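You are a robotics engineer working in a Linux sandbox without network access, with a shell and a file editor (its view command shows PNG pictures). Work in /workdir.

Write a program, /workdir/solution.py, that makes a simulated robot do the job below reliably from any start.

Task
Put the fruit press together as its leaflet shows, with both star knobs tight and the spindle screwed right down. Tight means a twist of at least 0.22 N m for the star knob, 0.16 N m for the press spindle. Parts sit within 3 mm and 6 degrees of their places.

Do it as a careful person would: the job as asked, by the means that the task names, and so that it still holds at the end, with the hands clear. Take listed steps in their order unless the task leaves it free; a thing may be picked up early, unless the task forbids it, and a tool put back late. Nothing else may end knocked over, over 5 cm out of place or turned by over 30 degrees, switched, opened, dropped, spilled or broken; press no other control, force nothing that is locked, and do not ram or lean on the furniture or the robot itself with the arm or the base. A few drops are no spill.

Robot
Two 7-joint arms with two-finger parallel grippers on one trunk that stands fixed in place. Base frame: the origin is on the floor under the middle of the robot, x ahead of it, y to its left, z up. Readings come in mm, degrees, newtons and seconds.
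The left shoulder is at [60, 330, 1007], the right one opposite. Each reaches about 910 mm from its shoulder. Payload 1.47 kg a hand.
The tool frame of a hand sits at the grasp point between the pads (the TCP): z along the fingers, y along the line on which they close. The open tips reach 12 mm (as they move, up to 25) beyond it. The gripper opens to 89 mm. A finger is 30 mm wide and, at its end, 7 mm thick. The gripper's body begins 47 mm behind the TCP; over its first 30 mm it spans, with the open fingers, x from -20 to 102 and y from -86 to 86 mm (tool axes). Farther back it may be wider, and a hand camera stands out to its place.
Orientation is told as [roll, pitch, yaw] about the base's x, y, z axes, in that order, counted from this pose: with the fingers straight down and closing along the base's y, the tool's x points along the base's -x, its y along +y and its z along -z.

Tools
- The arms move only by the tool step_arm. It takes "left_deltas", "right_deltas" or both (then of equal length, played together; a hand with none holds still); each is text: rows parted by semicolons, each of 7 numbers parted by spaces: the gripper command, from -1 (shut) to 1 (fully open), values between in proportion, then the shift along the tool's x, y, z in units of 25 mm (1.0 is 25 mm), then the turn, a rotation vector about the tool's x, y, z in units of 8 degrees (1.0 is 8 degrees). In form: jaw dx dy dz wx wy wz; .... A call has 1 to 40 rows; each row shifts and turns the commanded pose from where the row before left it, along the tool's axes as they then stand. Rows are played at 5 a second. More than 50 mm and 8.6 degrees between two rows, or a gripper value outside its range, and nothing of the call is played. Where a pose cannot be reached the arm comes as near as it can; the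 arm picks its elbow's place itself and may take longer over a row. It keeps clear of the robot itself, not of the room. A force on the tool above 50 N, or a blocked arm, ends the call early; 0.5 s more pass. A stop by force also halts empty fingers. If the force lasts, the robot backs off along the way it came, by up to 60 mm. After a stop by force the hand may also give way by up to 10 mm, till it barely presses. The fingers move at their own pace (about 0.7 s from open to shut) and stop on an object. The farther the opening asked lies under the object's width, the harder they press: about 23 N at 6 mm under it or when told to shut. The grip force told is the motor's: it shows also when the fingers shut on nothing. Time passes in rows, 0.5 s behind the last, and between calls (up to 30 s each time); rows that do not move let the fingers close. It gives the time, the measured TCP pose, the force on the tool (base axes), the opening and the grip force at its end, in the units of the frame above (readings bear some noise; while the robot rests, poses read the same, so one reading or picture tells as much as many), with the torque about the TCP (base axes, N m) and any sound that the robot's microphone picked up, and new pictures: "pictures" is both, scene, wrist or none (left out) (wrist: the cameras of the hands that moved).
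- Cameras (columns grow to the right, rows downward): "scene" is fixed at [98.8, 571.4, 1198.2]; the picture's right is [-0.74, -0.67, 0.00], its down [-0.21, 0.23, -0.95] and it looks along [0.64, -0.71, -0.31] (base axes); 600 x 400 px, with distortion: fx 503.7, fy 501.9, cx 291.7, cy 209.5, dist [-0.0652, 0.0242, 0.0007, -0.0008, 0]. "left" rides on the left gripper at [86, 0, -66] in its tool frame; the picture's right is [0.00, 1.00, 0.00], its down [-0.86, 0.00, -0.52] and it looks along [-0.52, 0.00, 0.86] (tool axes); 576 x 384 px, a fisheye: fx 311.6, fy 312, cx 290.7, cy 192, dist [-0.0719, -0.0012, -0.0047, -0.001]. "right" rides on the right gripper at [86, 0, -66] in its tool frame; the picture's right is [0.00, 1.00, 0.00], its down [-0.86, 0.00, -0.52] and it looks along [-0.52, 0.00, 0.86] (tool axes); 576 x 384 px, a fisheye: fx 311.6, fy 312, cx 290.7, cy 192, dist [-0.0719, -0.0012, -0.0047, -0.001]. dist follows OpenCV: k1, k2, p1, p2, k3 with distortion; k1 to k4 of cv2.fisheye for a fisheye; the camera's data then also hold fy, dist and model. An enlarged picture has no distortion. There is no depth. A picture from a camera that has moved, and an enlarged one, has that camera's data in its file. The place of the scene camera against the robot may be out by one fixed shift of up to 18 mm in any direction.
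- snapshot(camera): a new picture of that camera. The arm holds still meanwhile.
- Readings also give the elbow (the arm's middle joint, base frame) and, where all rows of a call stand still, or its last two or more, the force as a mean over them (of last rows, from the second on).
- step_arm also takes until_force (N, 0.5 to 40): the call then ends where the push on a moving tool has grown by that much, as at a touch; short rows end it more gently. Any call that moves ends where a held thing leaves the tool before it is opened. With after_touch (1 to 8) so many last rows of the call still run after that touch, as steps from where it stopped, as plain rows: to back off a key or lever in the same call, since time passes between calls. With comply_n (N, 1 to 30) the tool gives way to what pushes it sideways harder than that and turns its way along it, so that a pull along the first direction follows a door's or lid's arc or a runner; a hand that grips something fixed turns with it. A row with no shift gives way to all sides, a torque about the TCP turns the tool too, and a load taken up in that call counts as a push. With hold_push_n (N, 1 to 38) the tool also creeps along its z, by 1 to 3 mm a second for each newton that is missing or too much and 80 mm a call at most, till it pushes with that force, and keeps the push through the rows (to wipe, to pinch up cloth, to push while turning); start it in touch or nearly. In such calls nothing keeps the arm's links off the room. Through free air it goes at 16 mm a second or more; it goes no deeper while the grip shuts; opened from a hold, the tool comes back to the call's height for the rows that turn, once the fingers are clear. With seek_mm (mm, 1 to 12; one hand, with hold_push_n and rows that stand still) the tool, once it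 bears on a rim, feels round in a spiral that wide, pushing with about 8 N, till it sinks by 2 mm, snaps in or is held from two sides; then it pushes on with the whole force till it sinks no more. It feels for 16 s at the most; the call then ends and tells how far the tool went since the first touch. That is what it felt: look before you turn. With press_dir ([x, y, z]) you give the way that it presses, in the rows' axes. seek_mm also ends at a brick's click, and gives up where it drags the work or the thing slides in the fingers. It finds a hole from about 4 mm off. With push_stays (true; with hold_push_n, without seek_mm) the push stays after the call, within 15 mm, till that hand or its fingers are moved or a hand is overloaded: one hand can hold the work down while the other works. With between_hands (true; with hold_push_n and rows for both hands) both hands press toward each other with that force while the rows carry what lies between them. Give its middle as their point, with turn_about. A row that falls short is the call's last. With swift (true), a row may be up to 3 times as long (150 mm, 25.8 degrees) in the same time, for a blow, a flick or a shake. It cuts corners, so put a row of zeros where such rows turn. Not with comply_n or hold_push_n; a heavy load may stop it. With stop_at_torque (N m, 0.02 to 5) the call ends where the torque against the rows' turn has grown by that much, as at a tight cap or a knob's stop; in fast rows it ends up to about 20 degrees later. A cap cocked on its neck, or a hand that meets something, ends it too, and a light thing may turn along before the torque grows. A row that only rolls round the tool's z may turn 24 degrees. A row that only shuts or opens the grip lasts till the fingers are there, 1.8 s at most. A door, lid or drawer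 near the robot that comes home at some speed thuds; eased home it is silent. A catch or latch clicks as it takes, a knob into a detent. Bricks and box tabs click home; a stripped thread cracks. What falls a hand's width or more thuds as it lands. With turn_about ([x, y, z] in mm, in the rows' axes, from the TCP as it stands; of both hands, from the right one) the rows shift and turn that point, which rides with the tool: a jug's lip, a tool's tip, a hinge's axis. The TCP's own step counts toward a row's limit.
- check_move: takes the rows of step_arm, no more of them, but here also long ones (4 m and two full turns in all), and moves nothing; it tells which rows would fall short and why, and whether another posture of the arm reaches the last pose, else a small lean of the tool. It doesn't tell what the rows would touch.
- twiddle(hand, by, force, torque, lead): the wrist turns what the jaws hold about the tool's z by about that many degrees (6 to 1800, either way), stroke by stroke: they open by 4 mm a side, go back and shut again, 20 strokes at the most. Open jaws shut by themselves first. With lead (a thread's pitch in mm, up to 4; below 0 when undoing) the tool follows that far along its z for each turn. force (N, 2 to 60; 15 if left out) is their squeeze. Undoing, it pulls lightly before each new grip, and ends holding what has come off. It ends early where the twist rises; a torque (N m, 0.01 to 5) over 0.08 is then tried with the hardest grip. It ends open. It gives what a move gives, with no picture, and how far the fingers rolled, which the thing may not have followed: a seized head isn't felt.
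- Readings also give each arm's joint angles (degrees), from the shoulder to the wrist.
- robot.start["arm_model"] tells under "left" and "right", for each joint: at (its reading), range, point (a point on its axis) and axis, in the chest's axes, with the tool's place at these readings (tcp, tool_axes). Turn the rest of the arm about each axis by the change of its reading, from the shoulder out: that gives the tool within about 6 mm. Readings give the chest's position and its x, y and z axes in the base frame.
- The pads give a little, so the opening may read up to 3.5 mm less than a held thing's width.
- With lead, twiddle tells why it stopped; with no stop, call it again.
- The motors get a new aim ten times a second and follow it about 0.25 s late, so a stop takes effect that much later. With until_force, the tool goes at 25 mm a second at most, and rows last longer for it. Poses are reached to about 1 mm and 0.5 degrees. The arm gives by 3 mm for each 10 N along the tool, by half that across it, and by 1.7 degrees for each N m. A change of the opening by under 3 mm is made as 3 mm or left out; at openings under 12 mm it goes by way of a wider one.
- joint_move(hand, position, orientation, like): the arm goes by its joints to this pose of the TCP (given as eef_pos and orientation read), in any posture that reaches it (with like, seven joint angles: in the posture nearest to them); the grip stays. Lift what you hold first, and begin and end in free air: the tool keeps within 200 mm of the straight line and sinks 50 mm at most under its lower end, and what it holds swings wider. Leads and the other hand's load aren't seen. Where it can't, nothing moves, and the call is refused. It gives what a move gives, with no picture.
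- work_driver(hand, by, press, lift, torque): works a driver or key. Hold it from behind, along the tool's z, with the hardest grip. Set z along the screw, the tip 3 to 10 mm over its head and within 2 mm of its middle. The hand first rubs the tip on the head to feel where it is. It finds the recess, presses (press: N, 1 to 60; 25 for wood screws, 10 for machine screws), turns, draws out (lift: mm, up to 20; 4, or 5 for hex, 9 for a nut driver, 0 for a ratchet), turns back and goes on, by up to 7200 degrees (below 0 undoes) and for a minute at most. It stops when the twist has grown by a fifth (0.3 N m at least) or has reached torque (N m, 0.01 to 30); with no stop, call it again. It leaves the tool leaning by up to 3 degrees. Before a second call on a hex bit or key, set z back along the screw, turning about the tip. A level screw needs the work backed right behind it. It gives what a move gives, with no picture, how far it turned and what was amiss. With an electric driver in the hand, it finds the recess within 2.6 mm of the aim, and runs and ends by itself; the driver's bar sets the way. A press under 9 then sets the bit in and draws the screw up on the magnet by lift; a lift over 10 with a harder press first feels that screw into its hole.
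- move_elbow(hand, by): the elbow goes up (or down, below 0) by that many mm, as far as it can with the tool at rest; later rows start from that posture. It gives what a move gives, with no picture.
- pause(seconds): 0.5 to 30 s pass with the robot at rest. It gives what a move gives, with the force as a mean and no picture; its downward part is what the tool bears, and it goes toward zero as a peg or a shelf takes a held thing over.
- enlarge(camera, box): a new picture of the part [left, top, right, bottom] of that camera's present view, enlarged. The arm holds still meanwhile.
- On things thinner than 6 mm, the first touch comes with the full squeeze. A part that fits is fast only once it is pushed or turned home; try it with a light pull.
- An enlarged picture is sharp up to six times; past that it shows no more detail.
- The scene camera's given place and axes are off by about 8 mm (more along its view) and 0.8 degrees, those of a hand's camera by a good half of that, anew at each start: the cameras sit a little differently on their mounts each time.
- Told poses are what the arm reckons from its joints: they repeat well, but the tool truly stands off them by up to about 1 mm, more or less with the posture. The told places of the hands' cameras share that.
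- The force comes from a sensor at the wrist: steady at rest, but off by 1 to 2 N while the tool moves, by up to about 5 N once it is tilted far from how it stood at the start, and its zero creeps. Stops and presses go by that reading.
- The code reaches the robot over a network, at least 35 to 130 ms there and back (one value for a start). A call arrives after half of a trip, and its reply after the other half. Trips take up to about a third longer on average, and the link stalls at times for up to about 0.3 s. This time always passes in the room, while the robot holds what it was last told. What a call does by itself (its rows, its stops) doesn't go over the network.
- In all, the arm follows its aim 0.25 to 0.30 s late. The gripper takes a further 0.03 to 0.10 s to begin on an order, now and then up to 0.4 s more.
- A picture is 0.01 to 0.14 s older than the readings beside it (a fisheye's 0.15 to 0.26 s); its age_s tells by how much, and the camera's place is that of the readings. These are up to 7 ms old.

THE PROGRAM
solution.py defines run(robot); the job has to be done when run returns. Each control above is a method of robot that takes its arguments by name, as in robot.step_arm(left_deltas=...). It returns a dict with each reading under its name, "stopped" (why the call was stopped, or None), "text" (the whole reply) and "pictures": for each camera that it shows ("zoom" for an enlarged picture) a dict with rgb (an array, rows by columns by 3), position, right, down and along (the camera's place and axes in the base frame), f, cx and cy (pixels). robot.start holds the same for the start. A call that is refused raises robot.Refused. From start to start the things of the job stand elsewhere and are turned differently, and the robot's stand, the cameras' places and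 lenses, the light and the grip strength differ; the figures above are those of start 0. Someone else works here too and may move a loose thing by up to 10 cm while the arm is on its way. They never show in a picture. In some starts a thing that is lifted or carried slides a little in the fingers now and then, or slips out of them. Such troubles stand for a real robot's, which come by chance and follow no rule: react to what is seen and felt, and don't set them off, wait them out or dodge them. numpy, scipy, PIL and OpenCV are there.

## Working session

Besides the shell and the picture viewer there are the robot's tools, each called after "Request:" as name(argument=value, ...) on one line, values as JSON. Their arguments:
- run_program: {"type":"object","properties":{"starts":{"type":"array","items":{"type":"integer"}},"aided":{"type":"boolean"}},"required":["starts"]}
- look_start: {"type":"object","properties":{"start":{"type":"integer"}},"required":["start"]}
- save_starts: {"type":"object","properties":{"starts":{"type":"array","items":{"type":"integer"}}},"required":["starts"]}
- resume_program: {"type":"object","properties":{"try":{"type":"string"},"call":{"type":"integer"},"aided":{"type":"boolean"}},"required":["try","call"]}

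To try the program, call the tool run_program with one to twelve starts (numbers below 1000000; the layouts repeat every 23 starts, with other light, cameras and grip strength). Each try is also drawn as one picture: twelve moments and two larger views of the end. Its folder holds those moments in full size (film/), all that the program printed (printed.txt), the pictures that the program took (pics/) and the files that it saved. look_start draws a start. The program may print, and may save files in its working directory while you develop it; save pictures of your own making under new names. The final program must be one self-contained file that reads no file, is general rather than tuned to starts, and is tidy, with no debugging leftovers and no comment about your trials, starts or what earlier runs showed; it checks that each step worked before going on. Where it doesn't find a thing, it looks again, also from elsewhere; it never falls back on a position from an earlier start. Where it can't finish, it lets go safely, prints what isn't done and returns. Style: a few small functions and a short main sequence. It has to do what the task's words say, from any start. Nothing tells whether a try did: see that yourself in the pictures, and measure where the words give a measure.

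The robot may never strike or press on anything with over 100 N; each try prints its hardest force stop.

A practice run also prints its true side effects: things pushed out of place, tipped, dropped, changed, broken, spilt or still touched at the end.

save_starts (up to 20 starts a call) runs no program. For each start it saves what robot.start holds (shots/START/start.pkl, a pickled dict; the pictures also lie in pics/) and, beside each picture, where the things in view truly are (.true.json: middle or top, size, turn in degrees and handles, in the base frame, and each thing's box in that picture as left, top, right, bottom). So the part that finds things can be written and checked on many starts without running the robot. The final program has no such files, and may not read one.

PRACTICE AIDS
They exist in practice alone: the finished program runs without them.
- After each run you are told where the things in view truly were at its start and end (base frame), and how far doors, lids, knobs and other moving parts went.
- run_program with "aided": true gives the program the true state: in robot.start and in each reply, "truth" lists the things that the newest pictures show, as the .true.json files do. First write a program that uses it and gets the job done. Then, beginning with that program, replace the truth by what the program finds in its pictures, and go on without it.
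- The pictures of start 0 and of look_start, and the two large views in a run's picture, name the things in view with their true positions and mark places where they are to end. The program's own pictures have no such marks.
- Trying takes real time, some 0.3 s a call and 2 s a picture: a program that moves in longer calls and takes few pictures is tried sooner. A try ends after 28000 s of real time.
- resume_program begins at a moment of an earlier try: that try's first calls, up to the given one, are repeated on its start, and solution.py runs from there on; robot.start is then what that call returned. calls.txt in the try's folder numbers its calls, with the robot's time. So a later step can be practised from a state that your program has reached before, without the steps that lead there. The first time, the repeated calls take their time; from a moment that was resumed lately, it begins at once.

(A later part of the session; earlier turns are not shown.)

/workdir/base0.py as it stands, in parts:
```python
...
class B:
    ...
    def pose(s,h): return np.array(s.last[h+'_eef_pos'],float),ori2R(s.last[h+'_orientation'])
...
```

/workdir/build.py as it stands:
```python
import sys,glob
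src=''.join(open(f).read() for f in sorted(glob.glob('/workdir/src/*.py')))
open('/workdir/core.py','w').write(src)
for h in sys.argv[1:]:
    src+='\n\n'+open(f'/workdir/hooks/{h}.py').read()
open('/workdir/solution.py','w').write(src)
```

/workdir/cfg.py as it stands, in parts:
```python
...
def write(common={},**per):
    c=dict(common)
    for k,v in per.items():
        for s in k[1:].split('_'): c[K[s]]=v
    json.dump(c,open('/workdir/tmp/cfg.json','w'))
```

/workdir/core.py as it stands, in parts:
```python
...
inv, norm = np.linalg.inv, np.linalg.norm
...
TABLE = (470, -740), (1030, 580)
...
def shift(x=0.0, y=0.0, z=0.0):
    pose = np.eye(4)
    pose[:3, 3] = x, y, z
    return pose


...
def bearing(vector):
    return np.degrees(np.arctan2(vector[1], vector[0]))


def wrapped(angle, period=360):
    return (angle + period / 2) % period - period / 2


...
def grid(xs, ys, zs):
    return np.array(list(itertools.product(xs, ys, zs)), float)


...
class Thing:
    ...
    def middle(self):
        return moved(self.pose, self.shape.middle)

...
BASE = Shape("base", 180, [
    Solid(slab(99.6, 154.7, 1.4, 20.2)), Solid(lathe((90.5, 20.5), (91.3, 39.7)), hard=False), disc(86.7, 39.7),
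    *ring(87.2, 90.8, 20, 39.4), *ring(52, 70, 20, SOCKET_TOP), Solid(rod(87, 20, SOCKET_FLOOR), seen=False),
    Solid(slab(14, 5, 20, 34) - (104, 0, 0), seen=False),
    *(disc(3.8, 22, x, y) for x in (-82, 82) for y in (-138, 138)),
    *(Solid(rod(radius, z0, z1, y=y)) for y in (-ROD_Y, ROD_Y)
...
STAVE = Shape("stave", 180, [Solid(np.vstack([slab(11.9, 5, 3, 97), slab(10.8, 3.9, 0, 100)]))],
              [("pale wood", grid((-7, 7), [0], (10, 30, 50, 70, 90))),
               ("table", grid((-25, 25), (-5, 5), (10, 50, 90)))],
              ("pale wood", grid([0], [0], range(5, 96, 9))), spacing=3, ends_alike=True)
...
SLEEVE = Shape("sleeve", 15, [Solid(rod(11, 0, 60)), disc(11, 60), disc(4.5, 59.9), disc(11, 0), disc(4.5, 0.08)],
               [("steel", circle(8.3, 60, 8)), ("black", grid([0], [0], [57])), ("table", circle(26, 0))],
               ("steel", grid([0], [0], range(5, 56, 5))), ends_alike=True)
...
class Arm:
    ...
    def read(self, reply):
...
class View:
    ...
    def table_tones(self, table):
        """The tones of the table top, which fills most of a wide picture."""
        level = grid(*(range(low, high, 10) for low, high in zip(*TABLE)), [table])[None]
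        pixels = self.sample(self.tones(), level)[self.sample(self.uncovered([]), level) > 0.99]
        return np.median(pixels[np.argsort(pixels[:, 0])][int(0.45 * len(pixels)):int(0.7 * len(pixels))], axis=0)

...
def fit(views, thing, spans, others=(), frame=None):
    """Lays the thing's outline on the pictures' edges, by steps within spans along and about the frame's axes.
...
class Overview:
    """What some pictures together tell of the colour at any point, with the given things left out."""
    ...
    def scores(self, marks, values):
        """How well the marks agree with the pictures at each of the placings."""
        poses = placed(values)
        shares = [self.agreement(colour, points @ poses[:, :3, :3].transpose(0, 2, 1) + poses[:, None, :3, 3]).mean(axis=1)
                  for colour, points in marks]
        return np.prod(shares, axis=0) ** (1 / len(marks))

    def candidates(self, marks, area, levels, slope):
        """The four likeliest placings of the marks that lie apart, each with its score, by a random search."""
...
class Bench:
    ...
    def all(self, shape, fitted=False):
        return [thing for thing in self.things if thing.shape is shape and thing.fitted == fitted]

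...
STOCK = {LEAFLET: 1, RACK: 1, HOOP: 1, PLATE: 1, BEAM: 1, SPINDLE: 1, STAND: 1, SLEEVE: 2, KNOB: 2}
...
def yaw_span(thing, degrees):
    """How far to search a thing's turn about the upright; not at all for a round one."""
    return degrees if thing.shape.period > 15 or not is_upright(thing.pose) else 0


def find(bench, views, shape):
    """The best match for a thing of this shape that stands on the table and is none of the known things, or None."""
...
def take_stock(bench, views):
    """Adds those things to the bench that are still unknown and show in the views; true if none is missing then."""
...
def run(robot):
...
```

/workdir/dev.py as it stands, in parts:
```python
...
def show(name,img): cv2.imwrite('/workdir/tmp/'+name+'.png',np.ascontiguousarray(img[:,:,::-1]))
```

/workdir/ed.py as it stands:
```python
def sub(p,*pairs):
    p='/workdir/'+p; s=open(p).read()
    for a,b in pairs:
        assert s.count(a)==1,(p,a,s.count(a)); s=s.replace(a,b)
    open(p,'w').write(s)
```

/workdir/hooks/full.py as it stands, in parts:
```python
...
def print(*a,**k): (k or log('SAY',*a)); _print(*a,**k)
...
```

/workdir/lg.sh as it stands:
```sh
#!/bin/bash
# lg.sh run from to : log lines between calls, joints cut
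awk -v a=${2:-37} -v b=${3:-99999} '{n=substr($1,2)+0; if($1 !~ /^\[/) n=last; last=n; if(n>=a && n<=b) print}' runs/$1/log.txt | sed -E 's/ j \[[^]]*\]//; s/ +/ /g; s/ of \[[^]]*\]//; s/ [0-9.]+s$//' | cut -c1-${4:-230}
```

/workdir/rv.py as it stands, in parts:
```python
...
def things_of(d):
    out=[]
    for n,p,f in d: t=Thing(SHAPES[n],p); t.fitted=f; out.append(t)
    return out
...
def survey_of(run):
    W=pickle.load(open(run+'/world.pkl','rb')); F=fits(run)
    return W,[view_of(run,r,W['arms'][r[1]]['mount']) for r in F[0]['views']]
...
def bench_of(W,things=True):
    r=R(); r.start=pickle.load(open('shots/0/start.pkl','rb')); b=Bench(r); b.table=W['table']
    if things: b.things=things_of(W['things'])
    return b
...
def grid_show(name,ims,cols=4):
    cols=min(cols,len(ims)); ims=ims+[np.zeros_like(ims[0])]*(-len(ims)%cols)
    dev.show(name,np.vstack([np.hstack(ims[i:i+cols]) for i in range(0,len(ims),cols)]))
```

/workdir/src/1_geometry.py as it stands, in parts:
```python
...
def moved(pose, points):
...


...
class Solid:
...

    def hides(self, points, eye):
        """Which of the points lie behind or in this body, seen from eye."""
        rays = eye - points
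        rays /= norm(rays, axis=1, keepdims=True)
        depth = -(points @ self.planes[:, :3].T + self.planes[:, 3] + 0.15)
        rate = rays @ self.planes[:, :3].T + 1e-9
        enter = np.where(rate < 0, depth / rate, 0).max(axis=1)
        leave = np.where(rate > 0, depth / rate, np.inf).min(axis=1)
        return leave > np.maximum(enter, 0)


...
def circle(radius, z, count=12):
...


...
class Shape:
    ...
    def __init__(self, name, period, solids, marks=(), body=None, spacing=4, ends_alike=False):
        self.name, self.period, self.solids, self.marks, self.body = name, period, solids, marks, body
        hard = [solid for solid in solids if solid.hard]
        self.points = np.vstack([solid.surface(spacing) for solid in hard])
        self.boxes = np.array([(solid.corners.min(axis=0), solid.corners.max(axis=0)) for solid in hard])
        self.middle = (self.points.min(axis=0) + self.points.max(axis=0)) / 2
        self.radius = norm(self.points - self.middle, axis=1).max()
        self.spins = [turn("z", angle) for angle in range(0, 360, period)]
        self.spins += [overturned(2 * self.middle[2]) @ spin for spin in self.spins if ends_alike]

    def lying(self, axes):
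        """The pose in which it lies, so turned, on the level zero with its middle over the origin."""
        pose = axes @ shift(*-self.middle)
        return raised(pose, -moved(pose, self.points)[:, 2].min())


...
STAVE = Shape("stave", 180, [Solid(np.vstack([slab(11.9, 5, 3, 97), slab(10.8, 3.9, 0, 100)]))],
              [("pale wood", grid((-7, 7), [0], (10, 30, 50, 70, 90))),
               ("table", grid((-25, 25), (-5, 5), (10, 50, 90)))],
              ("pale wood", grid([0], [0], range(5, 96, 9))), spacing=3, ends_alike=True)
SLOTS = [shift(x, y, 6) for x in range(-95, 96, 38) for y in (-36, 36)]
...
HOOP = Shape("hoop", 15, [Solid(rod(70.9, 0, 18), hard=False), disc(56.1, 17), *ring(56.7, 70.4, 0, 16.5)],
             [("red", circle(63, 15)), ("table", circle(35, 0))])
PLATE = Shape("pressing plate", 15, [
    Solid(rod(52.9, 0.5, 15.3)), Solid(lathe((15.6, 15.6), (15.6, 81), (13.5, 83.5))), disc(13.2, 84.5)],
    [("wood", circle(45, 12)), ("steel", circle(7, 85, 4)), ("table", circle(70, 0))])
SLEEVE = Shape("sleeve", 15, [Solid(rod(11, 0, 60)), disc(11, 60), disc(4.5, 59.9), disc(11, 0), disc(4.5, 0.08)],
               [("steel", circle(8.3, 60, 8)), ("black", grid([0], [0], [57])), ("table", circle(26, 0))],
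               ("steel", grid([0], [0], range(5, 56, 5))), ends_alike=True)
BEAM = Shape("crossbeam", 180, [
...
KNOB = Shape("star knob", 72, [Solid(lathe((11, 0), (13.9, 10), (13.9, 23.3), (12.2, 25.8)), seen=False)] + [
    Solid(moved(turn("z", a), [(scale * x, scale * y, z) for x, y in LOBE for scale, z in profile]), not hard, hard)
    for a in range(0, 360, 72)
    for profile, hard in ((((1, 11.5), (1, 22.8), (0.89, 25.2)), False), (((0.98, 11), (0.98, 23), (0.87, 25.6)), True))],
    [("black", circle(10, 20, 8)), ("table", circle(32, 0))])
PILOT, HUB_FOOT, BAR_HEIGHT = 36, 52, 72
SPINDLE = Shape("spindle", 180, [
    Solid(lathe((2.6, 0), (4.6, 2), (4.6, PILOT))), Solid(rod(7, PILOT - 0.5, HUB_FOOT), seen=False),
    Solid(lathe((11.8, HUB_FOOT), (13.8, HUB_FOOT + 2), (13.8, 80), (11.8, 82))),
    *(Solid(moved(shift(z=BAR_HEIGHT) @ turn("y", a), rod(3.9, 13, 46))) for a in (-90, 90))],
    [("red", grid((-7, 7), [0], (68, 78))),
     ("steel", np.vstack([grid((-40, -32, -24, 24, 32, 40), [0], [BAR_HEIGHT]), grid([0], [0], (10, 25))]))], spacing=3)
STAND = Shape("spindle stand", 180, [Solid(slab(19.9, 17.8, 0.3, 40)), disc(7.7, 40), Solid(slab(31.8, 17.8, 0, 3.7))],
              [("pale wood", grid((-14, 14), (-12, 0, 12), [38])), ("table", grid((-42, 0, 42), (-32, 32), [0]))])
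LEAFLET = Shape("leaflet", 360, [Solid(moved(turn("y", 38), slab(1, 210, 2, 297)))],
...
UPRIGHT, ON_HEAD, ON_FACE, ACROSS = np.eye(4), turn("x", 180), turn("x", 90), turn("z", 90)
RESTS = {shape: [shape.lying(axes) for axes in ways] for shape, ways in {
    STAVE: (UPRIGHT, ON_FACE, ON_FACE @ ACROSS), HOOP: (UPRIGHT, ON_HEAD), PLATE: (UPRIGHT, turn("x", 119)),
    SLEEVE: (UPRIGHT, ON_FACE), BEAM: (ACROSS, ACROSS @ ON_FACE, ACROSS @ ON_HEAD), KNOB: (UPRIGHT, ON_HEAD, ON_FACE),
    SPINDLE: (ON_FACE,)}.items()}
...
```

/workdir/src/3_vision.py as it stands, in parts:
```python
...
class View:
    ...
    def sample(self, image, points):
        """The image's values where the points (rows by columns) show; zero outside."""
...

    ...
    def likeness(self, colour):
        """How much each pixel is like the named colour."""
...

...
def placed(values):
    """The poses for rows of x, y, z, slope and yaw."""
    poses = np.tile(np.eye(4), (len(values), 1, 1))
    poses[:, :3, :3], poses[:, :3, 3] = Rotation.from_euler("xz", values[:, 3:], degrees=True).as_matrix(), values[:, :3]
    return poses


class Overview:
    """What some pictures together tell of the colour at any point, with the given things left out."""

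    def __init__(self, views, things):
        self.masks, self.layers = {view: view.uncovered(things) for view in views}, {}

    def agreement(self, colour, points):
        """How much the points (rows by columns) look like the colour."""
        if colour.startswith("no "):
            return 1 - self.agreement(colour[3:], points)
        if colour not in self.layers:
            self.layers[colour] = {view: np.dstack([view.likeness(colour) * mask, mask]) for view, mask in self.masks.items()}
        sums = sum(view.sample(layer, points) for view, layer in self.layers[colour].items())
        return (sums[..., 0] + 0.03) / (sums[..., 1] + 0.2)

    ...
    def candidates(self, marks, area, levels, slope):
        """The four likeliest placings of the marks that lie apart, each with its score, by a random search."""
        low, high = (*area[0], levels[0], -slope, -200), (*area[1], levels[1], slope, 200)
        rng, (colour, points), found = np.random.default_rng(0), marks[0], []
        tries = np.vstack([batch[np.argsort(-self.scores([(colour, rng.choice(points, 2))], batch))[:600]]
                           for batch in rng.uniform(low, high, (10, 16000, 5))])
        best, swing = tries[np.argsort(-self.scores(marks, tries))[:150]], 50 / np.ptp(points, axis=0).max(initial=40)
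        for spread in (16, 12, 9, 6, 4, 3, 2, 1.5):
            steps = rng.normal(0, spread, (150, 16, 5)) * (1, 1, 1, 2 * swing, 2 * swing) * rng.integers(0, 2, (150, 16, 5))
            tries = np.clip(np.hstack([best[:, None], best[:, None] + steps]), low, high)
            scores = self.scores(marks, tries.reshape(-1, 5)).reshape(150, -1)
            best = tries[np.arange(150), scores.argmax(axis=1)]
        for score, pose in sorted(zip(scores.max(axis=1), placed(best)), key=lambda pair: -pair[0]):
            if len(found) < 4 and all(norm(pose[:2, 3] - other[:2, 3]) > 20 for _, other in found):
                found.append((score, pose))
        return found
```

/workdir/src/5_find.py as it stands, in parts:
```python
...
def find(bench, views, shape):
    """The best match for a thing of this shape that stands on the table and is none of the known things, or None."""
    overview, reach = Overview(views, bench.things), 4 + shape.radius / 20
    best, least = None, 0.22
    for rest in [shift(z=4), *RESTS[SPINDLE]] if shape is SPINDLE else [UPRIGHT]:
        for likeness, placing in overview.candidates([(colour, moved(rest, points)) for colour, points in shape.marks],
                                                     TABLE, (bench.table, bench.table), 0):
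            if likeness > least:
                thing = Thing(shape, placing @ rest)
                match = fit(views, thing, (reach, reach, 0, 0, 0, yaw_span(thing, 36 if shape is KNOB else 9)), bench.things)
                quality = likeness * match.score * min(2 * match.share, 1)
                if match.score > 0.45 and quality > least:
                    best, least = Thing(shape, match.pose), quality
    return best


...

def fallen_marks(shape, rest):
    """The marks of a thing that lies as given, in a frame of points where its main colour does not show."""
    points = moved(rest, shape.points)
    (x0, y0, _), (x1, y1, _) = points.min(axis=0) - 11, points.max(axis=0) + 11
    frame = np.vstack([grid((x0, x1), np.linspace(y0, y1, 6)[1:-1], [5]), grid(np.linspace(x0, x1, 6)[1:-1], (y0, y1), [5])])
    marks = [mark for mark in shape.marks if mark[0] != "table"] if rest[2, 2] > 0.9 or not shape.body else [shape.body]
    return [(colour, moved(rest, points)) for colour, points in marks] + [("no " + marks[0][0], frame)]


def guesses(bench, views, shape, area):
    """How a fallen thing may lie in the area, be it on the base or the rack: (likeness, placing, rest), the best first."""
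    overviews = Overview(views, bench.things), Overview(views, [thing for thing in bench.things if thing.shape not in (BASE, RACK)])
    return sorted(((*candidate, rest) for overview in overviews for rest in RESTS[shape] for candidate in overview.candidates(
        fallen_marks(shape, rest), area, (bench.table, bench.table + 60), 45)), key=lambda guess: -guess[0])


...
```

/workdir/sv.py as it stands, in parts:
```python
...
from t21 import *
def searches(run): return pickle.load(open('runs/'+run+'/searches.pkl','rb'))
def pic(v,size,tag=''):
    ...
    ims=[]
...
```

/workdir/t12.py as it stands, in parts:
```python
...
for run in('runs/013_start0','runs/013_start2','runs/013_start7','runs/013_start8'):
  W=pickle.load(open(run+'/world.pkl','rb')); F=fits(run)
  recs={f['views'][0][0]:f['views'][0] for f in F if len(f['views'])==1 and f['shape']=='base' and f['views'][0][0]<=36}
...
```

```bash
cd /workdir; ./lg.sh 017_start8 151 161 220 | grep -vE "planned|fit stave pics [0-9]+ 4|NO PLAN"| sed -E 's/ T \[[^]]*\]//'; echo; ./lg.sh 017_start6 504 515 220| sed -E 's/ T \[[^]]*\]//'; echo; grep -E "^\[(45[3-8])\]" runs/017_start9/log.txt | cut -c1-330; grep -m1 "base(" runs/017_start5/log.txt;  grep -m1 "base(" runs/017_start11/log.txt
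```

```text
[151] GUESS 4 stave 0.90[598 90 759] 0.90[597 91 758] 0.90[597 90 758]
[151] EXAMINED [596.8 85.7 754.3] up [1.00 0.00 -0.01]
[151] FOUND truth ([597.0, 87.0, 752.0], 90, 1.0) ([673.0, 35.0, 789.0], 71, -63.0)
[151] TAKE stave l g178 w10 take (599 124 775) lean22 h87 CAMLOW c2.4 | put (507 391 771) lean23 h-150 CAMLOW c1.2 gap0 STATION up0
[152] l t302 12 [533.6 117.4 914.6] [-0.2 41.7 155.7] F [-0.3 -0.5 -0.1] w 19.9 left hand out of reach, approached as far as the arm can: row 1 (row 1: the arm can't take that pose from this posture; 
[153] l t305 13 [618.0 542.0 1076.0] [0.3 25.3 -179.5] F [-0.5 -0.4 -0.3] w 19.9
[154] l t306 1 [619.8 540.1 1078.0] [-0.1 25.0 179.7] F [-0.2 -0.3 -0.2] w 19.9
[155] l t309 14 [600.3 116.0 848.7] [0.1 -22.4 87.2] F [-0.6 0.1 -0.3] w 19.9
[156] fit stave pics 156 1 at [599.2 134.6 753.8] step [-0.3 -1.0 0.0 0.0 0.0 -0.1] score 1.00 share 0.84
[156] truth-fit [0.5 2.3 -2.3] tilt 90 vs 89.4 yaw 90.0
[157] l t311 4 [598.5 115.8 833.8] [0.1 -22.4 86.8] F [-0.3 -0.2 -0.3] w 19.9
[158] l t314 9 {'until_force': 6} [598.2 115.4 792.3] [-0.5 -22.4 87.1] F [-0.9 0.2 0.6] w 19.9 stopped in row 8 (left hand): the force on the tool changed by as much as was asked; the commanded pose
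[159] l t314 2 [598.1 115.4 793.6] [-0.6 -22.4 87.1] F [-1.0 -0.1 -0.3] w 19.9
[160] l t315 1 [598.2 115.4 793.6] [-0.6 -22.4 87.1] F [-0.8 0.0 -0.3] w 19.9
[161] l t318 8 [597.7 107.9 867.9] [-0.6 -22.3 87.1] F [-0.4 -0.2 -0.5] w 19.9
[161] SAY Trying again, as the stave was missed
[161] SEARCH stave [597 85 754]

[504] twist 0.266
[505] r t964 1 [715.3 -213.9 959.0] [0.2 29.6 157.1] F [-0.1 -0.1 0.2] w 32.4
[506] twist 0.388
[507] r t966 1 [715.7 -214.3 958.7] [0.2 29.7 156.2] F [0.1 -0.2 0.2] w 45.6
[508] r t968 6 [714.9 -214.0 1013.4] [0.1 29.9 156.2] F [0.3 -0.2 0.2] w 45.6
[508] PUT_IN spindle [725.2 -100.3 893.0] real 1846
[508] planned in
[508] TAKE spindle r g6 w28 take (606 -522 777) lean35 h89 CAMLOW c1.3 | put (725 -122 954) lean55 h90 c2.4 gap0 
[509] r t971 12 [607.1 -533.6 847.3] [-0.2 -34.9 89.5] F [0.3 -0.4 0.4] w 37.5
[510] fit spindle pics 510 1 at [605.7 -462.6 754.7] step [-0.6 -1.8 -0.0 0.0 0.0 0.7] score 0.79 share 1.00
[511] r t973 4 [605.8 -535.1 833.6] [0.4 -35.1 89.3] F [0.2 -0.4 0.4] w 37.5
[512] r t976 9 {'until_force': 6} [605.2 -523.0 776.4] [-0.1 -34.9 89.5] F [-0.1 -0.5 0.2] w 37.5
[513] r t977 1 [605.3 -522.9 776.2] [-0.1 -34.9 89.5] F [0.4 -0.5 0.6] w 0.0
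[514] r t978 1 [605.3 -522.8 776.2] [-0.1 -34.9 89.5] F [0.2 -0.6 0.4] w 38.1
[515] r t980 7 [605.2 -535.0 847.4] [-0.1 -34.8 89.5] F [0.1 -0.3 0.1] w 38.1
[515] SAY Trying again, as the spindle was missed
[515] SEARCH spindle [606 -504 755]

[453]     r t782 11  [405.1 -319.4 895.9] [-0.5 55.9 -99.2] F [-0.8 -0.1 -0.8] T [0.07 -0.15 -0.11] w 0.0 j [2 -4 -30 144 52 74 -141]
[455]     r t786 9  [372.5 -268.1 909.8] [-2.6 46.5 -144.9] F [-0.5 -0.1 -0.8] T [0.03 -0.13 -0.06] w 0.0 j [32 -61 -65 181 -49 15 -18] right hand out of reach, approached as far as the arm can: row 6 (row 6: the arm would meet the robot's body; short by 7.0 mm and 5.0 degrees)
[456]     r t789 12  [620.0 -540.5 1078.7] [0.1 24.9 179.9] F [-0.6 0.7 -0.3] T [-0.11 -0.07 -0.05] w 0.0 j [86 -26 -96 100 -23 54 -6]
[457]     r t792 1  [620.2 -540.1 1079.8] [-0.1 24.8 -179.9] F [-0.5 0.8 0.1] T [-0.13 -0.04 -0.06] w 0.0 j [-22 6 -2 100 13 52 -30]
[458]     r t796 12  [371.5 -258.8 922.6] [0.0 41.3 -165.1] F [-0.4 0.6 -0.6] T [-0.08 -0.08 -0.09] w 0.0 j [26 -58 -35 181 -60 18 32] right hand out of reach, approached as far as the arm can: row 11 (row 11: the arm would meet the robot's body; short by 22.0 mm and 1.0 degrees)
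[458] SAY Trying again, as the right arm fell short
[458]   planned in 0.3s
[458] TAKE star knob l g16 w33 take (529 -272 773) lean30 h-83  c1.6 | put (715 65 964) lean30 h15  c0.5 gap0 
[56] base(725,-200|0) aflet(934,-195|-3)  rack(671,105|90) hoop(813,-456|-111) plate(560,158|53) sbeam(562,-266|90) indle(693,-604|-99L) stand(651,-470|89) leeve(770,-1|94)  knob(556,-567|42)  knob(507,-324|-65)
[56] base(725,-100|0) aflet(938,-139|2)  rack(669,205|90) hoop(798,-389|-162) plate(828,248|-59) sbeam(563,-103|-89) indle(651,-369|90) stand(651,-369|89) leeve(642,394|29)  knob(559,-293|-138)  knob(599,-445|-138)
```

```bash
cd /workdir; ./lg.sh 017_start8 460 545 200 | grep -vE "planned|fit stave pics [0-9]+ 4|NO PLAN|fit base" | sed -E 's/ T \[[^]]*\]//; s/stopped in row.*/STOP/; s/the commanded pose.*//' | cut -c1-150 | grep -E "TAKE|SAY|truth|fit|STOP|seek|EXAM|FOUND" | head -40; python - <<'E'
from sv import *
ims=[]
for run in('017_start5','017_start11'):
    W,vs=survey_of('runs/'+run); th=things_of(W['things'])
    for v in (vs[2],vs[3],vs[6],vs[7]) if run[-1]=='5' else (vs[3],vs[7]): ims.append(pic(v,420,run))
grid_show('f',ims,3)
E
```

```text
[461] fit stave pics 461 1 at [691.9 4.3 762.7] step [-2.0 3.4 -2.5 -1.0 0.2 -0.3] score 0.64 share 0.81
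[461] truth-fit [1.0 -0.2 4.3] tilt 5 vs 1.0 yaw -0.1
[461] TAKE stave l g37 w24 take (633 273 862) lean25 h0 c1.4 | put (672 -20 897) lean25 h-30 c4.6 gap14 
[463] fit stave pics 463 1 at [633.5 273.8 744.4] step [0.6 0.5 0.0 0.0 0.0 0.2] score 0.97 share 0.78
[463] truth-fit [0.5 0.2 1.6] tilt 0 vs 0.0 yaw -0.3
[470] SAY Trying again, as the stave slipped out of the fingers
[490] EXAMINED [704.4 117.8 768.9] up [-0.02 1.00 0.02]
[490] FOUND truth ([664.0, 181.0, 796.0], 0, -34.0) ([705.0, 119.0, 766.0], 92, -39.0)
[490] TAKE stave l g111 w24 take (734 155 790) lean2 h-164 CAMLOW c3.3 | put (580 192 835) lean90 h-90 c1.7 gap0 STATION up1
[492] fit stave pics 492 1 at [736.5 157.9 767.7] step [0.8 1.1 0.0 0.0 -0.0 -0.1] score 0.87 share 1.00
[492] truth-fit [-0.2 0.1 -2.9] tilt 92 vs 88.6 yaw -0.2
[498] fit stave pics 498 1 at [580.0 172.9 889.3] step [-4.7 0.0 -2.2 -0.7 3.2 0.2] score 0.79 share 0.96
[498] truth-fit [-0.3 -0.9 2.6] tilt 0 vs 176.6 yaw -1.5
[504] fit stave pics 504 1 at [581.0 171.1 835.9] step [0.9 1.1 -2.3 -0.0 0.1 -0.4] score 0.20 share 1.00
[504] truth-fit [6.1 -40.1 -24.9] tilt 71 vs 179.9 yaw -5.6
[504] SAY Trying again, as the stave is not where it was
[524] EXAMINED [634.4 216.9 764.3] up [0.08 1.00 0.00]
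[524] FOUND truth ([635.0, 218.0, 765.0], 90, 66.0) ([587.0, 131.0, 761.0], 71, 174.0)
[524] TAKE stave l g60 w24 take (655 210 789) lean12 h-179 CAMLOW c1.1 | put (580 195 810) lean79 h-90 c1.7 gap0 STATION up1
[526] fit stave pics 526 1 at [586.8 237.6 764.3] step [-1.7 1.0 0.0 -0.0 0.0 -0.3] score 0.85 share 1.00
[526] truth-fit [2.3 0.1 0.7] tilt 90 vs 90.1 yaw -0.7
[532] fit stave pics 532 1 at [580.1 169.9 794.4] step [0.8 0.1 -0.4 -0.2 -0.4 0.2] score 0.69 share 1.00
[532] truth-fit [0.1 1.7 1.6] tilt 179 vs 0.7 yaw 4.0
[534] l t1090 7 {'until_force': 6} [579.8 194.4 822.9] [-0.4 79.8 89.8] F [-0.1 -0.4 0.8] w 24.5 STOP
[537] fit stave pics 537 1 at [579.7 169.9 793.2] step [0.1 0.0 -0.1 0.0 -0.0 -0.1] score 0.71 share 1.00
[537] truth-fit [0.2 2.0 1.8] tilt 180 vs 0.2 yaw 3.9
[539] l t1097 6 {'until_force': 6} [580.4 194.7 823.0] [-1.2 79.1 89.0] F [-0.2 -0.6 0.8] w 24.5 STOP
[542] fit stave pics 542 1 at [579.4 169.4 794.1] step [0.1 0.0 -0.1 0.0 0.0 -0.0] score 0.74 share 1.00
[542] truth-fit [0.5 1.6 0.9] tilt 180 vs 0.1 yaw 3.9
[544] l t1104 7 {'until_force': 6} [579.4 194.6 823.0] [0.8 79.4 91.0] F [0.0 -0.5 1.0] w 24.5 STOP
[545] SAY Trying again, as the stave does not go in
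```

View /workdir/tmp/f.png

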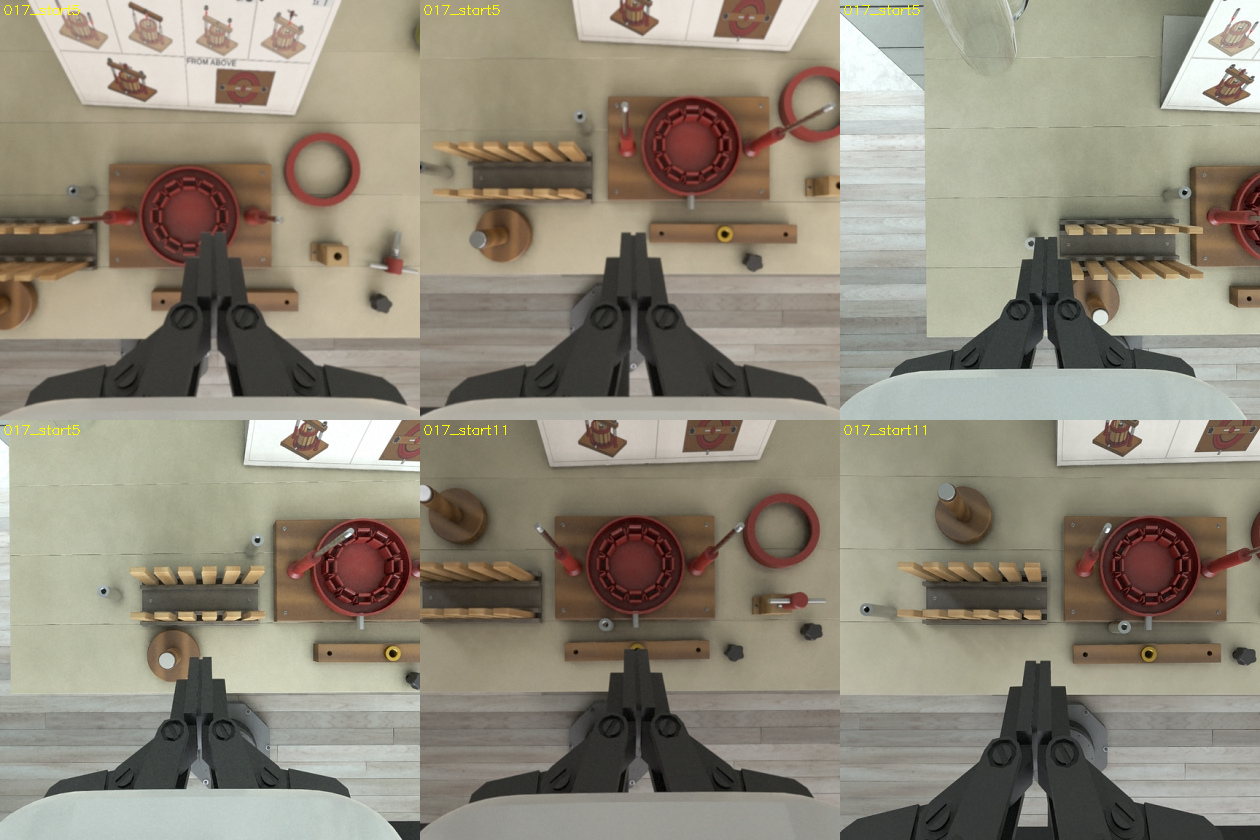

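```bash
cd /workdir; cat t20.py | head -30; ls -d runs/*/world.pkl | sed 's/runs\///; s/\/world.pkl//' | tr '\n' ' '; python - <<'E'
from sv import *
for s in (0,2,3,5,6,7,8,9,10,11):
    S=searches('017_start%d'%s)
    print(s,[(i,c['shape'][-5:],len(c['views']),int(np.ptp(c['area'],axis=0)[0]),len(c['truth'])) for i,c in enumerate(S) if c['shape']!='hoop'])
E
```

```text
"""survey regression: stochastic search against the saved worlds"""
from rv import *
import sys,time
def find(bench, views, shape, overview):
    best, least, reach = None, 0.22, 4 + shape.radius / 20
    for rest in [shift(z=4), *RESTS[SPINDLE]] if shape is SPINDLE else [UPRIGHT]:
        marks=[(c,moved(rest,p)) for c,p in shape.marks]
        c=overview.candidates(marks,(TABLE_X[0],TABLE_Y[0],bench.table,0,-200),(TABLE_X[1],TABLE_Y[1],bench.table,0,200))
        for likeness,pose in distinct([(s,p@rest) for s,p in c],shape,4):
            if likeness > least:
                thing = Thing(shape, pose)
                match = fit(views, thing, (reach, reach, 0, 0, 0, yaw_span(thing, 36 if shape is KNOB else 9)), bench.things)
                quality = likeness * match.score * min(2 * match.share, 1)
                if match.score > 0.45 and quality > least:
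                    best, least = Thing(shape, match.pose), quality
    return best,least
for run in sys.argv[1:]:
    run='runs/'+run; W,views=survey_of(run); T=things_of(W['things']); b=bench_of(W,False); out=[]; t0=time.time()
    for side in('left','right'):
        w=np.median([v.table_tones(740) for v in views if v.arm.side==side],axis=0)
        for v in views:
            if v.arm.side==side: v.arm.table_tones=w
    for shape in (BASE,LEAFLET,RACK,HOOP,PLATE,BEAM,SPINDLE,STAND,SLEEVE,SLEEVE,KNOB,KNOB):
        if shape is STAND and b.all(STAND): continue
        th,q=find(b,views,FULL_RACK if shape is RACK else shape,Overview(views,b.things))
        if not th: out.append(shape.name[-5:]+' NONE'); continue
        ref=min([t for t in T if t.shape is shape],key=lambda t:norm(t.pose[:3,3]-th.pose[:3,3])); e=norm(ref.middle-moved(th.pose,shape.middle)); a=wrapped(bearing(ref.pose[:,0])-bearing(th.pose[:,0]),shape.period)
        out.append('%s %.2f'%(shape.name[-4:],q)+(' ERR %.0f/%.0f'%(e,a) if e>2 or (abs(a)>4 and shape.period>15) else '')); b.things.append(Thing(shape,th.pose))
        if shape is RACK: b.things+=[Thing(STAVE,th.pose@s) for s in SLOTS]
        if shape is SPINDLE and is_upright(th.pose): b.things+=[t for t in T if t.shape is STAND]
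011_start0 011_start2 011_start7 011_start8 012_start0 012_start2 012_start7 012_start8 013_start0 013_start2 013_start7 013_start8 014_start0 014_start1 014_start2 014_start7 014_start8 014_start9 016_start0 016_start1 016_start10 016_start13 016_start2 016_start3 016_start4 016_start5 016_start7 016_start8 016_start9 017_start0 017_start10 017_start11 017_start2 017_start3 017_start5 017_start6 017_start7 017_start8 017_start9 0 [(0, 'plate', 4, 560, 1), (1, 'plate', 4, 100, 1), (2, 'leeve', 4, 560, 0), (3, 'leeve', 4, 100, 0)]
2 [(0, 'stave', 4, 560, 1), (1, 'stave', 4, 100, 1), (2, 'leeve', 8, 560, 1), (3, 'leeve', 4, 100, 1)]
3 [(0, 'stave', 4, 560, 1), (1, 'stave', 4, 100, 1), (2, 'stave', 4, 560, 1), (3, 'stave', 4, 100, 1)]
5 [(0, 'stave', 4, 560, 1), (1, 'stave', 4, 100, 1), (2, 'leeve', 8, 560, 0), (3, 'leeve', 4, 99, 0), (4, 'leeve', 4, 100, 0), (5, 'leeve', 4, 560, 0), (6, 'leeve', 8, 560, 0), (7, 'leeve', 4, 100, 0), (8, 'leeve', 4, 100, 0), (9, 'leeve', 4, 100, 0)]
6 [(0, 'indle', 4, 560, 0), (1, 'indle', 4, 100, 0)]
7 [(0, 'stave', 4, 560, 1), (1, 'stave', 4, 100, 1), (2, 'stave', 4, 560, 1), (3, 'stave', 4, 100, 1)]
8 [(0, 'stave', 4, 560, 1), (1, 'stave', 4, 100, 1), (2, 'stave', 4, 100, 1), (3, 'stave', 4, 560, 2), (4, 'stave', 4, 100, 2), (5, 'stave', 4, 560, 2), (6, 'stave', 4, 100, 2), (7, 'stave', 4, 560, 2), (8, 'stave', 4, 100, 2), (9, 'stave', 4, 560, 2), (10, 'stave', 4, 100, 2), (11, 'stave', 4, 560, 2), (12, 'stave', 4, 100, 2), (13, 'stave', 4, 560, 2), (14, 'stave', 4, 100, 2), (15, 'stave', 4, 560, 2), (16, 'stave', 4, 100, 2), (17, 'stave', 4, 560, 2), (18, 'stave', 4, 100, 2), (19, 'stave', 4, 560, 2), (20, 'stave', 4, 100, 2)]
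9 [(16, 'plate', 4, 560, 1), (17, 'plate', 4, 100, 1), (18, 'leeve', 4, 560, 0), (19, 'leeve', 4, 100, 0), (20, 'leeve', 4, 100, 0), (21, 'sbeam', 4, 560, 1), (22, 'sbeam', 4, 100, 1), (23, ' knob', 4, 560, 0), (24, ' knob', 4, 100, 0), (25, ' knob', 8, 560, 0), (26, ' knob', 4, 100, 0), (27, ' knob', 4, 100, 0), (28, ' knob', 4, 99, 0)]
10 [(34, 'leeve', 4, 560, 1), (35, 'leeve', 4, 100, 1), (36, 'leeve', 4, 100, 1), (37, 'leeve', 4, 100, 1), (38, 'leeve', 8, 560, 1), (39, 'leeve', 4, 100, 1), (40, 'leeve', 4, 100, 1), (41, 'leeve', 4, 99, 1)]
11 [(20, 'leeve', 8, 560, 1), (21, 'leeve', 4, 100, 1), (22, 'sbeam', 4, 560, 1), (23, 'sbeam', 4, 100, 1), (24, ' knob', 4, 560, 0), (25, ' knob', 4, 100, 0), (26, ' knob', 8, 560, 0), (27, ' knob', 4, 100, 0), (28, ' knob', 4, 100, 0)]
```

```bash
cd /workdir; cat > t26.py <<'E'
"""survey regression with core.take_stock: python t26.py [only=sleeve] runs"""
from rv import *
import sys,time,core
def prepared(run):
    W,views=survey_of(run)
    for side in('left','right'):
        w=np.median([v.table_tones(740) for v in views if v.arm.side==side],axis=0)
        for v in views:
            if v.arm.side==side: v.arm.table_tones=w
    return W,views
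if __name__=='__main__':
  only=[a[5:].split(',') for a in sys.argv if a.startswith('only=')]
  for run in [a for a in sys.argv[1:] if '=' not in a]:
    run='runs/'+run; W,views=prepared(run); T=things_of(W['things']); b=bench_of(W,False); out=[]; t0=time.time()
    b.things=[t for t in T if t.shape is BASE or only and t.shape.name.split()[-1] not in only[0]]; n=len(b.things)
    if not only:
        th=find(bench_of(W,False),views,BASE); out.append('base %s'%(th and '%.0f'%norm(th.middle-b.things[0].middle)))
    ok=take_stock(b,views)
    for th in b.things[n:]:
        shape=th.shape
        if shape is STAVE: continue
        refs=[t for t in T if t.shape is shape]
        ref=min(refs,key=lambda t:norm(t.pose[:3,3]-th.pose[:3,3])); e=norm(ref.middle-th.middle); a=wrapped(bearing(ref.pose[:,0])-bearing(th.pose[:,0]),shape.period)
        if e>2 or (abs(a)>4 and shape.period>15): out.append('%s ERR %.0f/%.0f at %s'%(shape.name[-5:],e,a,th.middle.round()))
    print(run[5:],'OK' if ok else 'MISSING %s'%[s.name for s,c in STOCK.items() if len(b.all(s))<c],*out,'%.0fs'%(time.time()-t0),flush=True)
E
python - <<'E'
from t26 import *
for run,p in(('017_start5',(678,280)),('017_start11',(614,-46))):
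    W,views=prepared('runs/'+run); b=bench_of(W); o=Overview(views,b.things)
    g=grid(np.arange(-25,26)+p[0],np.arange(-25,26)+p[1],[b.table]); vals=np.c_[g,np.zeros((len(g),2))]; s=o.scores(SLEEVE.marks,vals); i=s.argmax(); print(run,g[i],s[i],[o.scores([m],vals[i:i+1]).round(2) for m in SLEEVE.marks],(s>.8*s[i]).sum())
    print([(round(s,2),p[:2,3].round()) for s,p in o.candidates(SLEEVE.marks,TABLE,(b.table,b.table),0)])
    m=fit(views,Thing(SLEEVE,shift(*g[i])),(5,5,0,0,0,0),b.things); print(m.score,m.share,m.pose[:3,3])
E
```

```text
017_start5 [682.   276.   739.88] 0.80234 [array([0.76], dtype=float32), array([0.81], dtype=float32), array([0.84], dtype=float32)] 43
[(np.float32(0.57), array([476., 470.])), (np.float32(0.43), array([523., 498.])), (np.float32(0.42), array([509., 458.])), (np.float32(0.41), array([985., 495.]))]
0.7489917301701281 1.0 [681.71 276.58 739.88]
017_start11 [614.   -46.   739.69] 0.4376361 [array([0.85], dtype=float32), array([0.73], dtype=float32), array([0.13], dtype=float32)] 39
[(np.float32(0.53), array([ 482., -463.])), (np.float32(0.53), array([ 471., -508.])), (np.float32(0.49), array([ 475., -324.])), (np.float32(0.49), array([ 488., -287.]))]
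0.8788383084308462 1.0 [613.37 -46.06 739.69]
```

```bash
cd /workdir; cp -r src tmp/src_017; python - <<'E'
from ed import sub
sub('src/1_geometry.py',
('''    def hides(self, points, eye):
        """Which of the points lie behind or in this body, seen from eye."""''','''    def outside(self, points):
        """How far each point lies outside each face."""
        return points @ self.planes[:, :3].T + self.planes[:, 3]

    def hides(self, points, eye):
        """Which of the points lie behind or in this body, seen from eye."""'''),
("depth = -(points @ self.planes[:, :3].T + self.planes[:, 3] + 0.15)","depth = -0.15 - self.outside(points)"),
('''    def lying(self, axes):''','''        trials = np.random.default_rng(0).uniform(self.points.min(axis=0) - 8, self.points.max(axis=0) + 8, (3000, 3))
        self.halo = trials[np.abs(np.min([solid.outside(trials).max(axis=1) for solid in hard], axis=0) - 6) < 1.5]

    def marks_at(self, rest):
        """The marks as they lie at this pose, and points all round where the first one's colour does not show."""
        marks, halo = [self.body] if self.body and rest[2, 2] < 0.9 else self.marks, moved(rest, self.halo)
        return [(colour, moved(rest, points)) for colour, points in marks] + [("no " + marks[0][0], halo[halo[:, 2] > 4][:36])]

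    def lying(self, axes):'''),
("if ends_alike]\n\n        trials","if ends_alike]\n        trials"),
('''              [("pale wood", grid((-7, 7), [0], (10, 30, 50, 70, 90))),
               ("table", grid((-25, 25), (-5, 5), (10, 50, 90)))],
              ("pale wood", grid([0], [0], range(5, 96, 9))), spacing=3, ends_alike=True)''','''              [("pale wood", grid((-8, 8), [0], range(5, 96, 15)))], spacing=3, ends_alike=True)'''),
('[("red", circle(63, 15)), ("table", circle(35, 0))]','[("red", circle(63, 12))]'),
(', ("steel", circle(7, 85, 4)), ("table", circle(70, 0))]',', ("steel", circle(7, 85, 4))]'),
(', ("black", grid([0], [0], [57])), ("table", circle(26, 0))],',', ("black", grid([0], [0], [57]))],'),
('("steel", grid([0], [0], range(5, 56, 5)))','("steel", np.vstack([circle(5, z, 3) for z in range(5, 56, 10)]))'),
('[("black", circle(10, 20, 8)), ("table", circle(32, 0))]','[("black", np.vstack([circle(14, 14, 5), circle(14, 22, 10), circle(8, 3, 5)]))]'),
('[("pale wood", grid((-14, 14), (-12, 0, 12), [38])), ("table", grid((-42, 0, 42), (-32, 32), [0]))]','[("pale wood", grid((-14, 14), (-12, 0, 12), (20, 38)))]'),
("HOOP: (UPRIGHT, ON_HEAD),","HOOP: (UPRIGHT,),"),
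)
sub('src/3_vision.py',
('''    """The poses for rows of x, y, z, slope and yaw."""''','''    """The poses for rows of x, y, z, roll, slope and yaw."""'''),
('from_euler("xz", values','from_euler("yxz", values'),
('''        if colour.startswith("no "):
            return 1 - self.agreement(colour[3:], points)
        if colour not in self.layers:
            self.layers[colour] = {view: np.dstack([view.likeness(colour) * mask, mask]) for view, mask in self.masks.items()}
        sums = sum(view.sample(layer, points) for view, layer in self.layers[colour].items())
        return (sums[..., 0] + 0.03) / (sums[..., 1] + 0.2)''','''        name = colour.removeprefix("no ")
        if name not in self.layers:
            self.layers[name] = {view: np.dstack([view.likeness(name) * mask, mask]) for view, mask in self.masks.items()}
        sums = sum(view.sample(layer, points) for view, layer in self.layers[name].items())
        share = (sums[..., 0] + 0.03) / (sums[..., 1] + 0.2)
        return share if name == colour else 1 - share ** POWER'''),
("class Overview:","POWER = 2\n\n\nclass Overview:"),
('''        low, high = (*area[0], levels[0], -slope, -200), (*area[1], levels[1], slope, 200)
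        rng, (colour, points), found = np.random.default_rng(0), marks[0], []
        tries = np.vstack([batch[np.argsort(-self.scores([(colour, rng.choice(points, 2))], batch))[:600]]
                           for batch in rng.uniform(low, high, (10, 16000, 5))])
        best, swing = tries[np.argsort(-self.scores(marks, tries))[:150]], 50 / np.ptp(points, axis=0).max(initial=40)
''','''        low, high = (*area[0], levels[0], -slope, -slope, -200), (*area[1], levels[1], slope, slope, 200)
        rng, found = np.random.default_rng(0), []
        tries = np.vstack([batch[np.argsort(-self.scores([(colour, rng.choice(points, 2)) for colour, points in marks], batch))[:600]]
                           for batch in rng.uniform(low, high, (10, 16000, 6))])
        best, swing = tries[np.argsort(-self.scores(marks, tries))[:150]], 100 / np.ptp(marks[0][1], axis=0).max(initial=30)
'''),
("rng.normal(0, spread, (150, 16, 5)) * (1, 1, 1, 2 * swing, 2 * swing) * rng.integers(0, 2, (150, 16, 5))","rng.normal(0, spread, (150, 16, 6)) * np.repeat([1, swing], 3) * rng.integers(0, 2, (150, 16, 6))"),
("tries.reshape(-1, 5)","tries.reshape(-1, 6)"),
)
sub('src/5_find.py',
('''overview.candidates([(colour, moved(rest, points)) for colour, points in shape.marks],
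                                                     TABLE, (bench.table, bench.table), 0):''','''overview.candidates(shape.marks_at(rest), TABLE, (bench.table, bench.table), 0):'''),
("fallen_marks(shape, rest), area","shape.marks_at(rest), area"))
s=open('src/5_find.py').read(); a=s.index('def fallen_marks'); b=s.index('def guesses'); open('src/5_find.py','w').write(s[:a]+s[b:])
E
python build.py spy full drop; (python t26.py 017_start{0,2,3,5,6} > tmp/a.txt & python t26.py 017_start{7,8,9,10,11} > tmp/b.txt; wait); cat tmp/a.txt tmp/b.txt
```

```text
017_start0 OK base 19  knob ERR 2/-0 at [ 545. -425.  753.] 40s
017_start2 OK base 19 stand ERR 3/-88 at [ 654. -370.  759.]  knob ERR 2/0 at [ 546. -412.  752.]  knob ERR 3/0 at [ 541. -270.  752.] 42s
017_start3 OK base 18 stand ERR 0/84 at [ 653. -420.  760.]  knob ERR 2/0 at [ 578. -485.  753.] 41s
017_start5 OK base 19 stand ERR 2/90 at [ 653. -471.  760.] leeve ERR 291/-6 at [682. 277. 770.] 40s
017_start6 OK base 19 stand ERR 1/-89 at [ 653. -370.  761.]  knob ERR 2/0 at [ 570. -406.  754.]  knob ERR 2/-0 at [ 574. -300.  754.] 39s
017_start7 OK base 20 aflet ERR 4/-0 at [1042. -227.  858.] stand ERR 1/-89 at [ 653. -420.  760.] 44s
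017_start8 MISSING ['spindle stand'] base 0 41s
017_start9 OK base 1 stand ERR 1/87 at [ 653. -321.  760.]  knob ERR 2/-0 at [ 573. -341.  752.]  knob ERR 2/-1 at [ 530. -283.  752.] 40s
017_start10 OK base 18 stand ERR 0/85 at [ 652. -270.  760.] 40s
017_start11 OK base 18 leeve ERR 441/-4 at [613. -46. 770.] 35s
```

```bash
cd /workdir; python - <<'E'
from ed import sub
sub('src/1_geometry.py',('[("pale wood", grid((-14, 14), (-12, 0, 12), (20, 38)))]','[("pale wood", grid((-14, 14), (-12, 0, 12), [38])), ("pale wood", grid((-28, 28), (-12, 12), [3]))]'))
E
python build.py spy full drop; cat > t27.py <<'E'
"""margins of find: best and second best quality for each shape"""
from t26 import *
names=sys.argv[1].split(',')
for run in sys.argv[2:]:
    W,views=prepared('runs/'+run); T=things_of(W['things']); out=[]
    for shape in [s for s in STOCK if s.name.split()[-1] in names]:
        order=list(STOCK); b=bench_of(W,False); b.things=[t for t in T if t.shape in(BASE,STAVE,*order[:order.index(shape)])]
        o=Overview(views,b.things); reach=4+shape.radius/20; res=[]
        for rest in [shift(z=4), *RESTS[SPINDLE]] if shape is SPINDLE else [UPRIGHT]:
          for l,p in o.candidates(shape.marks_at(rest),TABLE,(b.table,b.table),0):
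            th=Thing(shape,p@rest); m=fit(views,th,(reach,reach,0,0,0,yaw_span(th,36 if shape is KNOB else 9)),b.things)
            refs=[t for t in T if t.shape is shape]; ref=min(refs,key=lambda t:norm(t.pose[:3,3]-m.pose[:3,3])); e=norm(ref.middle-moved(m.pose,shape.middle)); a=wrapped(bearing(ref.pose[:,0])-bearing(m.pose[:,0]),shape.period)
            res.append((l*m.score*min(2*m.share,1),l,m.score,e,a))
        res.sort(reverse=True); out.append(shape.name[-5:]+' '+' '.join('%s%.2f*%.2f%s'%('' if e<5 else 'X',l,s,'@%.0f'%a if e<5 and abs(a)>5 and shape.period>15 else '') for q,l,s,e,a in res[:STOCK[shape]+1]))
    print(run,' | '.join(out),flush=True)
E
(python t27.py stand,sleeve,knob,spindle 017_start{0,2,3,5,6} 016_start{1,4} > tmp/a.txt & python t27.py stand,sleeve,knob,spindle 017_start{7,8,9,10,11} 016_start13 > tmp/b.txt; wait); cat tmp/a.txt tmp/b.txt
```

```text
017_start0 indle 0.82*0.79 X0.53*0.37 | stand 0.72*0.77 X0.49*0.28 | leeve 0.82*0.77 0.81*0.77 X0.60*0.24 |  knob 0.71*0.85 0.69*0.84 X0.62*0.25
017_start2 indle 0.89*0.80 X0.83*0.44 | stand 0.78*0.94 X0.54*0.40 | leeve 0.82*0.90 0.80*0.92 X0.62*0.34 |  knob 0.70*0.85 0.71*0.72 X0.60*0.28
017_start3 indle 0.88*0.68 X0.81*0.42 | stand 0.74*0.88 X0.50*0.47 | leeve 0.81*0.93 0.82*0.92 X0.58*0.24 |  knob 0.69*0.85 0.68*0.82 X0.62*0.29
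017_start5 indle 0.87*0.73 X0.84*0.49 | stand 0.83*0.81 X0.54*0.46 | leeve X0.84*0.74 0.85*0.67 X0.62*0.33 |  knob 0.68*0.80 0.66*0.81 X0.60*0.34
017_start6 indle 0.87*0.80 X0.80*0.45 | stand 0.79*0.93 X0.54*0.36 | leeve 0.79*0.95 0.85*0.80 X0.60*0.26 |  knob 0.69*0.86 0.70*0.83 X0.58*0.27
016_start1 indle 0.83*0.88 X0.47*0.38 | stand 0.70*0.85 X0.51*0.37 | leeve 0.83*0.92 0.76*0.86 X0.59*0.29 |  knob 0.71*0.85 0.69*0.85 X0.58*0.34
016_start4 indle 0.83*0.85 X0.44*0.37 | stand 0.69*0.73 X0.49*0.29 | leeve 0.80*0.84 0.72*0.92 X0.59*0.26 |  knob 0.69*0.83 0.68*0.84 X0.59*0.31
017_start7 indle 0.83*0.81 X0.79*0.51 | stand 0.79*0.93 X0.49*0.42 | leeve 0.81*0.68 0.78*0.71 X0.57*0.27 |  knob 0.67*0.80 0.66*0.80 X0.58*0.29
017_start8 indle 0.84*0.77 X0.78*0.41 | stand 0.80*0.85 X0.55*0.37 | leeve 0.79*0.85 0.83*0.80 X0.57*0.31 |  knob 0.73*0.85 0.74*0.81
017_start9 indle 0.93*0.72 X0.85*0.43 | stand 0.81*0.91 X0.57*0.38 | leeve 0.84*0.93 0.86*0.89 X0.60*0.25 |  knob 0.68*0.88 0.70*0.83 X0.58*0.27
017_start10 indle 0.91*0.82 X0.84*0.42 | stand 0.80*0.92 X0.59*0.46 | leeve 0.80*0.92 0.80*0.89 X0.64*0.36 |  knob 0.71*0.83 0.71*0.80 X0.59*0.30
017_start11 indle 0.84*0.87 X0.47*0.35 | stand 0.66*0.83 X0.49*0.29 | leeve X0.85*0.88 0.83*0.86 X0.59*0.32 |  knob 0.73*0.87 0.72*0.89
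016_start13 indle 0.82*0.88 X0.43*0.44 | stand 0.75*0.77 X0.53*0.36 | leeve 0.83*0.88 0.83*0.80 X0.59*0.29 |  knob 0.70*0.88 0.71*0.80 X0.59*0.34
```

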